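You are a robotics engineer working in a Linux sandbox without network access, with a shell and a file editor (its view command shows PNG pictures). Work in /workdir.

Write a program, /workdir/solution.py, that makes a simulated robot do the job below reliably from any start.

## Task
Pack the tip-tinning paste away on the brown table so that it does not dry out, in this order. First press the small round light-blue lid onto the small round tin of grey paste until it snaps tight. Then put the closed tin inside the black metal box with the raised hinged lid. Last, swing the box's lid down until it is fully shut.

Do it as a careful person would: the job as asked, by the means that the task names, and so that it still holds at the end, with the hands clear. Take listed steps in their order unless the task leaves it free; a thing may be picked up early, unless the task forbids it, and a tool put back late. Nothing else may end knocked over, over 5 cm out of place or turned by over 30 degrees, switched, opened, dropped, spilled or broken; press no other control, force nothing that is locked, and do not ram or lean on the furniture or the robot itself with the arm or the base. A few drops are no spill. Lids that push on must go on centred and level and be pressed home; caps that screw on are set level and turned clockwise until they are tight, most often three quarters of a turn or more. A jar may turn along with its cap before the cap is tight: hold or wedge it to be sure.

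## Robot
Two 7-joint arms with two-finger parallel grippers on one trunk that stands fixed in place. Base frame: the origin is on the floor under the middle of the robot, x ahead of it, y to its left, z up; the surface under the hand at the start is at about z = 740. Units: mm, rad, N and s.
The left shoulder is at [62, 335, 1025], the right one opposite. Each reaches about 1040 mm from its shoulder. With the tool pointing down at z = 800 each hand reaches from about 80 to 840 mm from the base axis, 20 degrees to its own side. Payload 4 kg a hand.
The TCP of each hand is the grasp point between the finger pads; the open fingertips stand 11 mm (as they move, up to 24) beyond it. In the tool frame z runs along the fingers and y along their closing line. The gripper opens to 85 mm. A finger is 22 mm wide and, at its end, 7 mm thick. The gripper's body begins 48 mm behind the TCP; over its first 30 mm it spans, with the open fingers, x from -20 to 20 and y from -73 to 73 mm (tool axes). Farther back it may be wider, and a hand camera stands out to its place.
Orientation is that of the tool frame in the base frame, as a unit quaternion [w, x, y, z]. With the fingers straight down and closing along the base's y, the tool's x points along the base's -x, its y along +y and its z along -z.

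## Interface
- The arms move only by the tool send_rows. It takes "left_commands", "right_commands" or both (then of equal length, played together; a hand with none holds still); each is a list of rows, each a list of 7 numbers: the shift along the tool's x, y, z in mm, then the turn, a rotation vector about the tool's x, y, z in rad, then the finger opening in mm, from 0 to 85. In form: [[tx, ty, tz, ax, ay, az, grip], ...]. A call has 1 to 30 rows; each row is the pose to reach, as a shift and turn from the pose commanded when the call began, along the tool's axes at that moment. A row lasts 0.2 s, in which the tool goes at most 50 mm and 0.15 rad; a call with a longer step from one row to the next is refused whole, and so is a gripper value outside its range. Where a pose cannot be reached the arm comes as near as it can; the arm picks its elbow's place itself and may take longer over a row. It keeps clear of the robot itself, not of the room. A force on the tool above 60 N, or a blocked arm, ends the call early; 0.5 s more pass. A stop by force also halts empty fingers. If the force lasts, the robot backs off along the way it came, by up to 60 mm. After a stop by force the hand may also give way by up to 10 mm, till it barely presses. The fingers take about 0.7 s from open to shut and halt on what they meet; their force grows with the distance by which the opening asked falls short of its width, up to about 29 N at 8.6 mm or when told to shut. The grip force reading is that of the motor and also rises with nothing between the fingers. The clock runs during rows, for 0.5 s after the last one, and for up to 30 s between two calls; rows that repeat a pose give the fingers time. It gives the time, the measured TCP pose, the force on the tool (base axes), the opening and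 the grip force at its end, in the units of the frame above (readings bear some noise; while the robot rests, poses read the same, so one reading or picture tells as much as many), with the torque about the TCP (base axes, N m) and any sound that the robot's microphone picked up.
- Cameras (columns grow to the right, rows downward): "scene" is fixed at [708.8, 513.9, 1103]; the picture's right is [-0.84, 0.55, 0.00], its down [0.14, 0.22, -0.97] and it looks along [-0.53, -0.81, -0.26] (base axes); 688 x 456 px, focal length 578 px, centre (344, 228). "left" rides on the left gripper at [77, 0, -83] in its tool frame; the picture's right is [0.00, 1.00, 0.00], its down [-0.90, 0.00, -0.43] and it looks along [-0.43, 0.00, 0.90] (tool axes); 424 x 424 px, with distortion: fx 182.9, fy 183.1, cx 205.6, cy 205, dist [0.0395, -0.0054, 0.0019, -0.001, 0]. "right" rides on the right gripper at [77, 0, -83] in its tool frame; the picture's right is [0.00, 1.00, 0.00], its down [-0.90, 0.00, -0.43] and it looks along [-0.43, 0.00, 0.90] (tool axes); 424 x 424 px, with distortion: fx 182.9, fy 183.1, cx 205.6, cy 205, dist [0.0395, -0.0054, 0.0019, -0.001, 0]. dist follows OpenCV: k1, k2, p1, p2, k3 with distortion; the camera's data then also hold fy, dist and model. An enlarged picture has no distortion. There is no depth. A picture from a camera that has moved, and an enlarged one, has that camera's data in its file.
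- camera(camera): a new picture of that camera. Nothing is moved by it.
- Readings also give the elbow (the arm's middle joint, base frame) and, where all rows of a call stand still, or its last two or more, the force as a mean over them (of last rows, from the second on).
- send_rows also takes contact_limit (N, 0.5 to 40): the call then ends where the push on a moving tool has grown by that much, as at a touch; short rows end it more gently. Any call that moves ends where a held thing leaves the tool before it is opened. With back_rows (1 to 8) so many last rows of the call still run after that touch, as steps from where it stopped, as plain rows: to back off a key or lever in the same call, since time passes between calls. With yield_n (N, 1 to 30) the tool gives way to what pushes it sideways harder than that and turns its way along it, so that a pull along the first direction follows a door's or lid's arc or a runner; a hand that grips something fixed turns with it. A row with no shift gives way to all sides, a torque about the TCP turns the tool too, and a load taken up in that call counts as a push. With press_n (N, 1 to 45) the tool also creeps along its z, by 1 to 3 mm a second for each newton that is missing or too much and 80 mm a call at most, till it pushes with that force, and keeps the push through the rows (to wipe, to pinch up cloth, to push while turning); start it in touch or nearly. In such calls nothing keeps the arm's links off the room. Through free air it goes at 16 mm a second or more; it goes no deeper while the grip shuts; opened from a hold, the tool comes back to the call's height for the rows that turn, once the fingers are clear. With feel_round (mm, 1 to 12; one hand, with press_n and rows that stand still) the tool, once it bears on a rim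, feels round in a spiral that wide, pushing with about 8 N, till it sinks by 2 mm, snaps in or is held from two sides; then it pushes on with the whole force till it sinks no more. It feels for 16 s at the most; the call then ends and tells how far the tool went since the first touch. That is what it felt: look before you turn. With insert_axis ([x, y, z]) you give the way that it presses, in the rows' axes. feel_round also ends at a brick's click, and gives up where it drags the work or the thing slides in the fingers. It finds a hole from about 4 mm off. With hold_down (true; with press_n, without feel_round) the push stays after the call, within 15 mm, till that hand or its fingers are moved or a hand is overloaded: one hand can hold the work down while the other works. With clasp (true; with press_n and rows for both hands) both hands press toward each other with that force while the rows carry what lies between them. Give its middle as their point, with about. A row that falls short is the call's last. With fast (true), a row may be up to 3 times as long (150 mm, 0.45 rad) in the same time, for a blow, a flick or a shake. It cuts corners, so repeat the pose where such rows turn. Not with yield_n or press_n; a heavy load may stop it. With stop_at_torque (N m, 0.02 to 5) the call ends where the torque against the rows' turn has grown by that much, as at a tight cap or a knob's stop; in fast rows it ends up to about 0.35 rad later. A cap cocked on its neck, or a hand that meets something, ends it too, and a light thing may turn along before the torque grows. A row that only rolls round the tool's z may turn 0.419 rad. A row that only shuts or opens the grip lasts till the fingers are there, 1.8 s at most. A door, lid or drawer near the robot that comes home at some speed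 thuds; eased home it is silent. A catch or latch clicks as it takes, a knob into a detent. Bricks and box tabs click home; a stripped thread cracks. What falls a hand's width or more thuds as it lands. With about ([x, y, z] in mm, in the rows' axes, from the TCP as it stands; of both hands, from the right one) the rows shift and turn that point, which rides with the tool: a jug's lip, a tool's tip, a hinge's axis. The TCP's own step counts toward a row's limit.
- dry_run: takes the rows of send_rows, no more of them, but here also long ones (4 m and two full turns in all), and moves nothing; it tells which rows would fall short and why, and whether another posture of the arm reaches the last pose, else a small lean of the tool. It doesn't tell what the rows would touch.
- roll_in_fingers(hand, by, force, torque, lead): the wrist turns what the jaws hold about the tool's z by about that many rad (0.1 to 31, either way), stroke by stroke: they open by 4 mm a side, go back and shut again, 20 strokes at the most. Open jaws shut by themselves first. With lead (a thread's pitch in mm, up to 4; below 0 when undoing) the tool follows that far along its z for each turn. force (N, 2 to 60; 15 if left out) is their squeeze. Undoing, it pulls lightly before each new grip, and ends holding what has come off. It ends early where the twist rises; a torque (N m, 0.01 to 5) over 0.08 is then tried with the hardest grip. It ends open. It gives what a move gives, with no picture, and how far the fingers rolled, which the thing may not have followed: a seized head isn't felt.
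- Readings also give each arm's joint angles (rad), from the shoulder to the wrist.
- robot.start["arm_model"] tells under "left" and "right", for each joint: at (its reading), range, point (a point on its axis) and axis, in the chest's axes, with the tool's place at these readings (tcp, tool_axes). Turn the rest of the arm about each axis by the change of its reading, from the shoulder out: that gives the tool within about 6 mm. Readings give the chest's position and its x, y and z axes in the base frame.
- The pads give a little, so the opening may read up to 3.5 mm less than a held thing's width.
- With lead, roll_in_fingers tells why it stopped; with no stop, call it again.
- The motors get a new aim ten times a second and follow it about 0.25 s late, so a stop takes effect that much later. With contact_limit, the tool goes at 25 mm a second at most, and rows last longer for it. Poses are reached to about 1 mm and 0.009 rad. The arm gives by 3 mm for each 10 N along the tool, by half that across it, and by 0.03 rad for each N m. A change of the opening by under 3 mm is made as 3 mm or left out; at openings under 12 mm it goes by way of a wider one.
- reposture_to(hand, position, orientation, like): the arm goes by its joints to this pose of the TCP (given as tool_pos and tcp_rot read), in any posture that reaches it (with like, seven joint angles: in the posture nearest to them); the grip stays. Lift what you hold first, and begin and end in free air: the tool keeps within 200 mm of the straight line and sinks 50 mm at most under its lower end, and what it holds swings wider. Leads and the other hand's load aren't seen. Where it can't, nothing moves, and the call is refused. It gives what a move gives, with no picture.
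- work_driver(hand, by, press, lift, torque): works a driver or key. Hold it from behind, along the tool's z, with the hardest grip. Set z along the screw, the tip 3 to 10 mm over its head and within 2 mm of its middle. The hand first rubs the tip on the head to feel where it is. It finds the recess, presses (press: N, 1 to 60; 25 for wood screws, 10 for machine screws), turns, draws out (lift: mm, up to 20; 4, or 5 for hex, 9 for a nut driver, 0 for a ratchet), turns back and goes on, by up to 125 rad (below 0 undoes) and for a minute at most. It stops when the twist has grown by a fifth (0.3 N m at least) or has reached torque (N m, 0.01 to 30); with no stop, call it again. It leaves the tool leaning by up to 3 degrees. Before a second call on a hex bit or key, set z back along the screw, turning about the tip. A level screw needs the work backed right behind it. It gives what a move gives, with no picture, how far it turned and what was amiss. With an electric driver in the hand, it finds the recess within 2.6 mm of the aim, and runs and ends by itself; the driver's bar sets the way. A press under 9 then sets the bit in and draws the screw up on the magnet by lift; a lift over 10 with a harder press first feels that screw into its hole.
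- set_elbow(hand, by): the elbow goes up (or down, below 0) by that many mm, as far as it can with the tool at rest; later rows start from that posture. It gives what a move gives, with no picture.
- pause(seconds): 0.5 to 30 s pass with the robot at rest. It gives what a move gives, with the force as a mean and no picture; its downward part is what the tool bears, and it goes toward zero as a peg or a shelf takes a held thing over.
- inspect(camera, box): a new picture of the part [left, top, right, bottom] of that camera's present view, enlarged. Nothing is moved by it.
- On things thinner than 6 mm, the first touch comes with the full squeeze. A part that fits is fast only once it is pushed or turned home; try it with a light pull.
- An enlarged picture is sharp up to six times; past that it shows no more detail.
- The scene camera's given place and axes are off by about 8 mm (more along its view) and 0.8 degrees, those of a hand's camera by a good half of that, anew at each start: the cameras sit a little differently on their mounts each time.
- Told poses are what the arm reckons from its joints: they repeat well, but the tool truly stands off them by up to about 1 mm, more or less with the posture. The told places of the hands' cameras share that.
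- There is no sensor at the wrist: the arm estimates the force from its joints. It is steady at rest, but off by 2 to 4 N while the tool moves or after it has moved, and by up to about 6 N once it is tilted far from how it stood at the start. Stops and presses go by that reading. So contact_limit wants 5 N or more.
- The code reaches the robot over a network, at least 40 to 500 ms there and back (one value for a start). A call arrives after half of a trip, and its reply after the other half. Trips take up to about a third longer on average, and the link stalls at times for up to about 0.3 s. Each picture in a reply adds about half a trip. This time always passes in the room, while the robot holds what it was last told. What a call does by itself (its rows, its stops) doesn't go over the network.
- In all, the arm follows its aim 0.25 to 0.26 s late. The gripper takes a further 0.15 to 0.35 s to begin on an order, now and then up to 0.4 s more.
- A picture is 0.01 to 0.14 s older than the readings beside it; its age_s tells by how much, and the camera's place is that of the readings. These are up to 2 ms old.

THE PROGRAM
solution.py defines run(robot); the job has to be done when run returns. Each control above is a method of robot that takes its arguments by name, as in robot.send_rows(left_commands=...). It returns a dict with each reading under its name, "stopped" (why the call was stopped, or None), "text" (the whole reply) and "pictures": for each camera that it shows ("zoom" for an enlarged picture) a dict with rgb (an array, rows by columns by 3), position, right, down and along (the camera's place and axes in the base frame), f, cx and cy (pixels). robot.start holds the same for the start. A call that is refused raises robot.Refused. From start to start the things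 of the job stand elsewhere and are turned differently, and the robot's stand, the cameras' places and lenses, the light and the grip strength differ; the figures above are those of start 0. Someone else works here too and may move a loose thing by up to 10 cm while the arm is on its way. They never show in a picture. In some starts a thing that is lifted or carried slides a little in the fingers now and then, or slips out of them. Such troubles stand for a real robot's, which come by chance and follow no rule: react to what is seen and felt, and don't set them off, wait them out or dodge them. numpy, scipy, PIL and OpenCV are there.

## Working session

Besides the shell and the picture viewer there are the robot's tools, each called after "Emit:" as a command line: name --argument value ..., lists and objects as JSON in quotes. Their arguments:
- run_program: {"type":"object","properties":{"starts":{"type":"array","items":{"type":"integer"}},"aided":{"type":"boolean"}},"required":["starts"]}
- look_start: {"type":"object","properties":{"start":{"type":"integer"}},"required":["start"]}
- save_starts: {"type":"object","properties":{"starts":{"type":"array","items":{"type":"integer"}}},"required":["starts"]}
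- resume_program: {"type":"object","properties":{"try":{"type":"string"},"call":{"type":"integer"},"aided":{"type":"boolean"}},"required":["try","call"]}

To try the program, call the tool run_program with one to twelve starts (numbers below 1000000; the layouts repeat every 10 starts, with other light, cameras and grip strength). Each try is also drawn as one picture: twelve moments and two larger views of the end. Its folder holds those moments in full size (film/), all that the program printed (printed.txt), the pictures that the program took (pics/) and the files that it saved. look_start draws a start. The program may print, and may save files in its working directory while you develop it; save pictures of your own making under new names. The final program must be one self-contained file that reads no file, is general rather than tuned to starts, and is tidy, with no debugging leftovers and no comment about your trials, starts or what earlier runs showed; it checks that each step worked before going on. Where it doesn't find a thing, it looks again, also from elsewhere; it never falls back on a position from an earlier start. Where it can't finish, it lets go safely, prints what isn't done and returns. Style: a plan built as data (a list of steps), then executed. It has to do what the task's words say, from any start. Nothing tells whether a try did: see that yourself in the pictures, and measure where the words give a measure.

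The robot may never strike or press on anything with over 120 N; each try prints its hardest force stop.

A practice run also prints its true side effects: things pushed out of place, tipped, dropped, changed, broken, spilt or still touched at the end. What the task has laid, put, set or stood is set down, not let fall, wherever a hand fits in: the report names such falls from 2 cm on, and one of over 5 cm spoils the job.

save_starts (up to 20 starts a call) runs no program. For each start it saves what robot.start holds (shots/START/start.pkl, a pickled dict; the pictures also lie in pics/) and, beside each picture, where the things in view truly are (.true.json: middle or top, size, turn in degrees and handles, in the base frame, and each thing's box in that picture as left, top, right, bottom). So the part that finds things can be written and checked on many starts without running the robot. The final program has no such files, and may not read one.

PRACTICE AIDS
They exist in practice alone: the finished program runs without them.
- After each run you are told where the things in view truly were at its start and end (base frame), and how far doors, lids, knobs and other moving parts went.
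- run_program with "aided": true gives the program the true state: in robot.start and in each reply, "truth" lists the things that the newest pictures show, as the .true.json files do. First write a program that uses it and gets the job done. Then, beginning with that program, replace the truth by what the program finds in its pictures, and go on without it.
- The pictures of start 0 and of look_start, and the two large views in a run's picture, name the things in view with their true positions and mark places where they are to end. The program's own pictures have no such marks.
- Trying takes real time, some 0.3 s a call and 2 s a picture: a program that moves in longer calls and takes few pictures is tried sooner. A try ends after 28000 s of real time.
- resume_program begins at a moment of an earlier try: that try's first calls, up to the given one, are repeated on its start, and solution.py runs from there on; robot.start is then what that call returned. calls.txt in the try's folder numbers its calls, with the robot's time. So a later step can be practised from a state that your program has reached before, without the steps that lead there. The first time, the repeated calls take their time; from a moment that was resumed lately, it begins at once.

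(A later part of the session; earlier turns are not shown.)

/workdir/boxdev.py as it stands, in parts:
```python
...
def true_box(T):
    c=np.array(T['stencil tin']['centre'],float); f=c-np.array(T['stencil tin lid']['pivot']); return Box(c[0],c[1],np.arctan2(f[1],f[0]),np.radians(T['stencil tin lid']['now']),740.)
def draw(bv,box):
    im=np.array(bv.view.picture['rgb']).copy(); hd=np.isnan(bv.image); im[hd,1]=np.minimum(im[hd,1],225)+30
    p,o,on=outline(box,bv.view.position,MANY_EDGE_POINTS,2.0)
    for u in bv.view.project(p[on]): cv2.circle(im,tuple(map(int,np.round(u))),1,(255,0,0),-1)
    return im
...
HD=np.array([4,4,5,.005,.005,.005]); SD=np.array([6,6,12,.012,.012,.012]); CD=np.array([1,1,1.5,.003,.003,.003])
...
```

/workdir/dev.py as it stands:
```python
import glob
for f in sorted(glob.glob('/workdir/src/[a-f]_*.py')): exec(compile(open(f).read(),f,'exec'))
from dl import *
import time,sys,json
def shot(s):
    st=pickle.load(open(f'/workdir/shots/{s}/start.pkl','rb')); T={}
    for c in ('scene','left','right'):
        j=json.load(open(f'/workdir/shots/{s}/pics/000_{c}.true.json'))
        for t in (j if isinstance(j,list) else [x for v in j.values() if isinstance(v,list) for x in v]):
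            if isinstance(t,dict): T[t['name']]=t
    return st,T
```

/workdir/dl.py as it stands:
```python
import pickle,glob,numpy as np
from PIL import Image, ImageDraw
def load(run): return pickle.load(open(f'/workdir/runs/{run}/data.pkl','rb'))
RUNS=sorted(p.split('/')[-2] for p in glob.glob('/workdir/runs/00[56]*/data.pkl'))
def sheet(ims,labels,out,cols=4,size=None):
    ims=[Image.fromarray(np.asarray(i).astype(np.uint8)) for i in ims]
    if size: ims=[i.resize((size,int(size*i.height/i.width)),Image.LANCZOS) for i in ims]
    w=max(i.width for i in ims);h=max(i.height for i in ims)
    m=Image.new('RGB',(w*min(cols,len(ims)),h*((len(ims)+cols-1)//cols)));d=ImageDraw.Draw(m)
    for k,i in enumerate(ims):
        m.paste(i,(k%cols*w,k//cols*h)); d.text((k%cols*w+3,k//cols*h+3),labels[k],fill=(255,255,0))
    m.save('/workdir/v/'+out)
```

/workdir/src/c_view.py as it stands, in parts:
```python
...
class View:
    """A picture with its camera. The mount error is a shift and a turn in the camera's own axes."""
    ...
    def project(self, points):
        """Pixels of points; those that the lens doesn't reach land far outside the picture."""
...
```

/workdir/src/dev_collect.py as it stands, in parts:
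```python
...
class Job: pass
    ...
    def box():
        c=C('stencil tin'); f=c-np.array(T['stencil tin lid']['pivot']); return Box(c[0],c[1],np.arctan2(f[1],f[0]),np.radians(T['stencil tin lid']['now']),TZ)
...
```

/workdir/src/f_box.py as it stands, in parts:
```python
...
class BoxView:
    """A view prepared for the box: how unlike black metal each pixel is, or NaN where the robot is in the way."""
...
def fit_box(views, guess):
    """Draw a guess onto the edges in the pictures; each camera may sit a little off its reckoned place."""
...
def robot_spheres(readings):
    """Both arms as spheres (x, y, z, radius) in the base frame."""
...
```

```bash
cd /workdir; cat > bv.py <<'E'
from boxdev import *
A=[];L=[]
for s in (16,9):
    st,T=shot(s); t=true_box(T); R=robot_spheres(st)
    V=[BoxView(View(st['pictures'][c]),R,SD if c=='scene' else HD) for c in ('left','right','scene')]
    for v in V:
        A+=[draw(v,t),np.dstack([np.nan_to_num(v.image,nan=0.5)*255]*2+[np.nan_to_num(v.image,nan=1)*255])]; L+=[str(s)]*2
        print(s,fit_box([v],t).merit)
sheet(A,L,'box.png',4,480)
M=pickle.load(open('/tmp/mounts.pkl','rb')); E=[]
for r in RUNS[4:]:
    for k,d in enumerate(load(r)):
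        if d['tag']=='box_full':
            t=true_box(d['truth']); f=fit_box([BoxView(View(d['pic'],M[(r,d['hand'])]),robot_spheres(d['now']),CD)],t); e=f.box.middle-t.middle
            E.append([e@t.front,e@t.side,np.degrees(f.box.facing-t.facing),np.degrees(f.box.flap-t.flap),np.degrees(t.flap)])
E=np.array(E)
for m in (E[:,4]>50,E[:,4]<50): print(E[m].mean(0).round(1),E[m].std(0).round(1))
print(d['truth']['stencil tin'],d['truth']['stencil tin lid'])
E
python3 bv.py x
```

```text
16 0.09384615384615387
16 0.08421052631578949
16 0.24838709677419357
9 0.4476923076923077
9 0.33000000000000007
9 0.055223880597015024
[ -2.3   1.6  -0.2   2.  100. ] [1.  0.8 0.4 2.3 0. ]
[-1.4  1.3  0.7 -5.7  0. ] [0.9 0.9 0.9 0.9 0. ]
{'name': 'stencil tin', 'centre': [420.0, -299.0, 761.0], 'size': [120.0, 100.0, 42.0], 'yaw': -120.0, 'tilt': 0, 'foot_top_z': [740.0, 781.0]} {'name': 'stencil tin lid', 'centre': [419.0, -299.0, 783.0], 'handles': [[374.0, -272.0, 783.0]], 'moves': 'turns', 'axis': [0.5, 0.86, 0.0], 'pivot': [463.0, -324.0, 782.0], 'now': -0.0, 'shut_open': [0.0, 110.0]}
```

View /workdir/v/box.png

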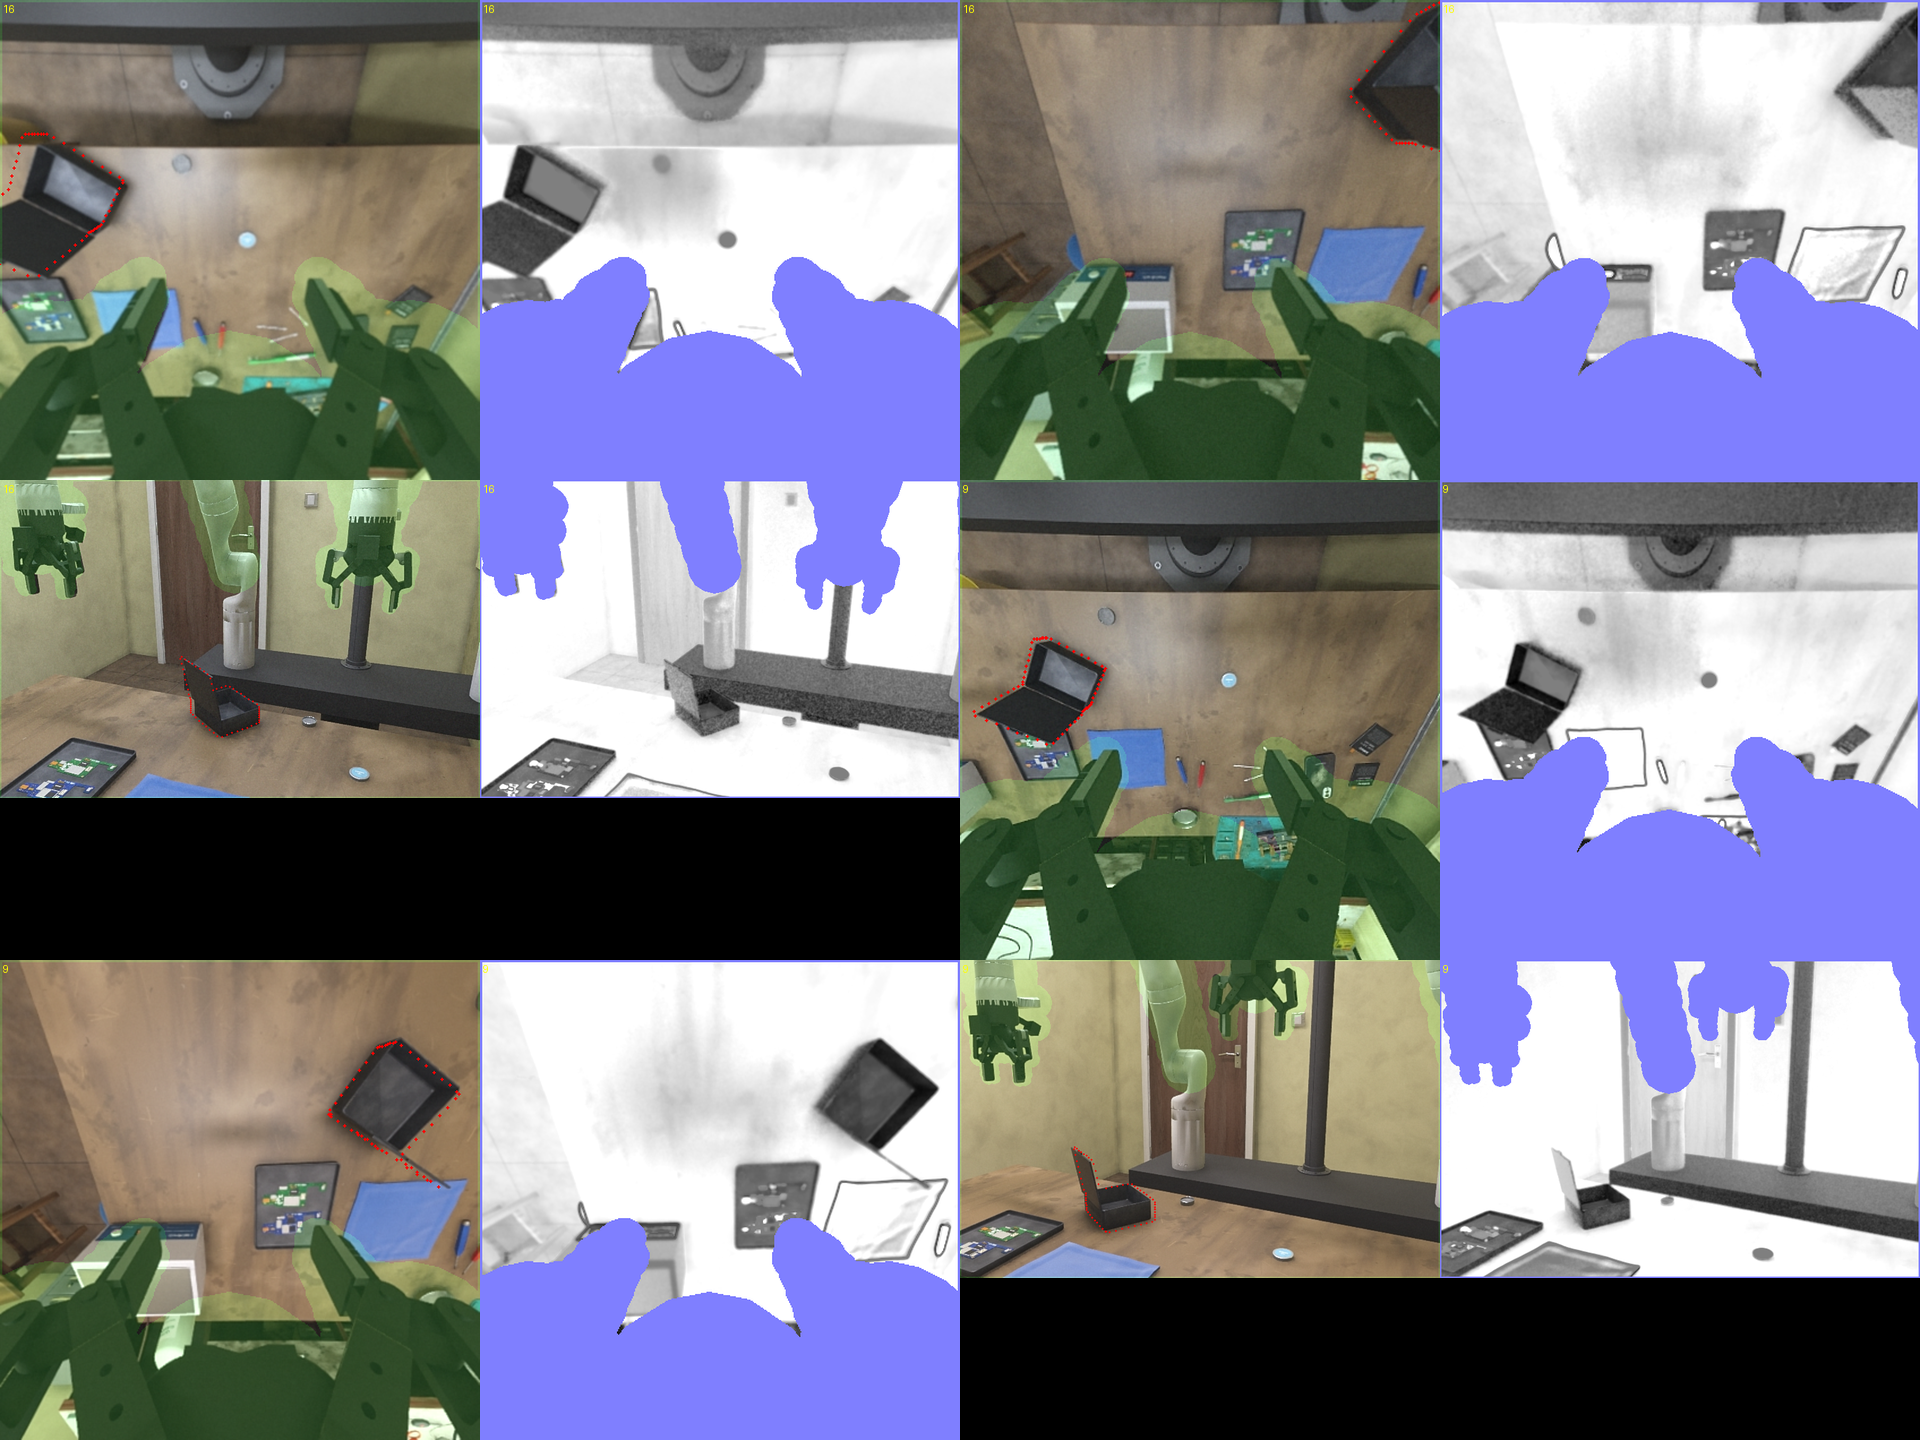

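```bash
cd /workdir; cat > lens.py <<'E'
from dev import *
j=json.load(open('/workdir/shots/16/pics/000_left.true.json')); print(type(j), str(j)[:700])
np.set_printoptions(suppress=True,linewidth=160)
for s in (16,9,6,17,18,0,7,13):
  st,_=shot(s)
  for c in ('left','right','scene'):
    j=json.load(open(f'/workdir/shots/{s}/pics/000_{c}.true.json')); j=j if isinstance(j,list) else [x for v in j.values() if isinstance(v,list) for x in v]
    P=[];U=[]
    pic=st['pictures'][c]; H,W=pic['rgb'].shape[:2]
    for t in j:
        b=t.get('box') or next((v for k,v in t.items() if 'box' in k),None)
        if b and 'size' in t and max(t['size'])<125 and min(t['size'])<15 and 1<b[0] and 1<b[1] and b[2]<W-2 and b[3]<(H-2 if c=='scene' else 250): P.append(t['centre']); U.append([(b[0]+b[2])/2,(b[1]+b[3])/2])
    if len(P)<2: continue
    P=np.array(P,float);U=np.array(U); small=dict(pic,rgb=pic['rgb'][:2,:2])
    print(s,c,len(P),pic['f'],pic.get('dist'),(View(small).project(P)-U).round(1).tolist()[:6])
E
python3 lens.py | cut -c1-260
```

```text
<class 'dict'> {'time_s': 0.0, 'things': [{'name': 'tip tinner tin', 'centre': [335.0, -66.0, 745.0], 'size': [31.0, 31.0, 10.0], 'yaw': -53.0, 'tilt': 0, 'foot_top_z': [740.0, 749.0], 'box': [152, 136, 169, 153]}, {'name': 'stencil tin', 'centre': [379.0, -24
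16 left 2 182.9 [ 0.0395 -0.0054  0.0019 -0.001   0.    ] [[-4.5, -5.9], [-2.5, -3.3]]
16 right 2 182.9 [ 0.0395 -0.0054  0.0019 -0.001   0.    ] [[-2.6, 1.6], [-2.3, 2.1]]
16 scene 3 568.6 None [[-3.6, -2.5], [-2.7, -2.1], [-8.2, -1.7]]
9 left 3 182.9 [ 0.0395 -0.0054  0.0019 -0.001   0.    ] [[-0.6, -2.8], [-0.6, -2.9], [0.8, -1.2]]
9 right 2 182.9 [ 0.0395 -0.0054  0.0019 -0.001   0.    ] [[-2.5, 3.6], [-2.6, 3.4]]
9 scene 3 583.8 None [[3.9, 0.6], [0.1, -0.6], [5.4, 2.7]]
6 left 2 182.9 [ 0.0395 -0.0054  0.0019 -0.001   0.    ] [[-2.3, -1.1], [-1.2, -0.6]]
17 left 4 182.9 [ 0.0395 -0.0054  0.0019 -0.001   0.    ] [[-3.2, 0.3], [-2.6, 0.4], [-3.2, 2.1], [-2.8, 2.5]]
17 right 3 182.9 [ 0.0395 -0.0054  0.0019 -0.001   0.    ] [[3.7, -3.3], [4.6, -2.7], [2.1, -0.4]]
17 scene 2 626.4 None [[-5.7, 4.9], [-11.3, 8.6]]
18 left 3 182.9 [ 0.0395 -0.0054  0.0019 -0.001   0.    ] [[-2.1, -6.4], [-3.0, -4.6], [1.0, -0.6]]
18 right 3 182.9 [ 0.0395 -0.0054  0.0019 -0.001   0.    ] [[7.5, -2.4], [4.6, -0.7], [-1.1, 0.5]]
18 scene 2 564.9 None [[-2.2, -7.9], [-3.3, -6.6]]
0 left 2 182.9 [ 0.0395 -0.0054  0.0019 -0.001   0.    ] [[0.8, 0.2], [0.8, 0.2]]
0 right 4 182.9 [ 0.0395 -0.0054  0.0019 -0.001   0.    ] [[-3.4, -0.1], [-2.3, -0.3], [-1.1, -0.3], [-1.1, 1.3]]
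0 scene 3 578.5 None [[12.7, 6.3], [13.9, 6.8], [10.4, 7.1]]
7 left 2 182.9 [ 0.0395 -0.0054  0.0019 -0.001   0.    ] [[-0.7, 1.1], [0.5, 0.7]]
7 scene 2 626.4 None [[4.8, -10.4], [5.1, -10.5]]
13 left 2 182.9 [ 0.0395 -0.0054  0.0019 -0.001   0.    ] [[-3.0, 0.9], [-3.1, 0.2]]
13 right 4 182.9 [ 0.0395 -0.0054  0.0019 -0.001   0.    ] [[1.4, -1.1], [0.7, -0.2], [0.4, -0.4], [1.5, -0.6]]
13 scene 2 626.4 None [[4.1, -3.9], [4.5, -3.7]]
```

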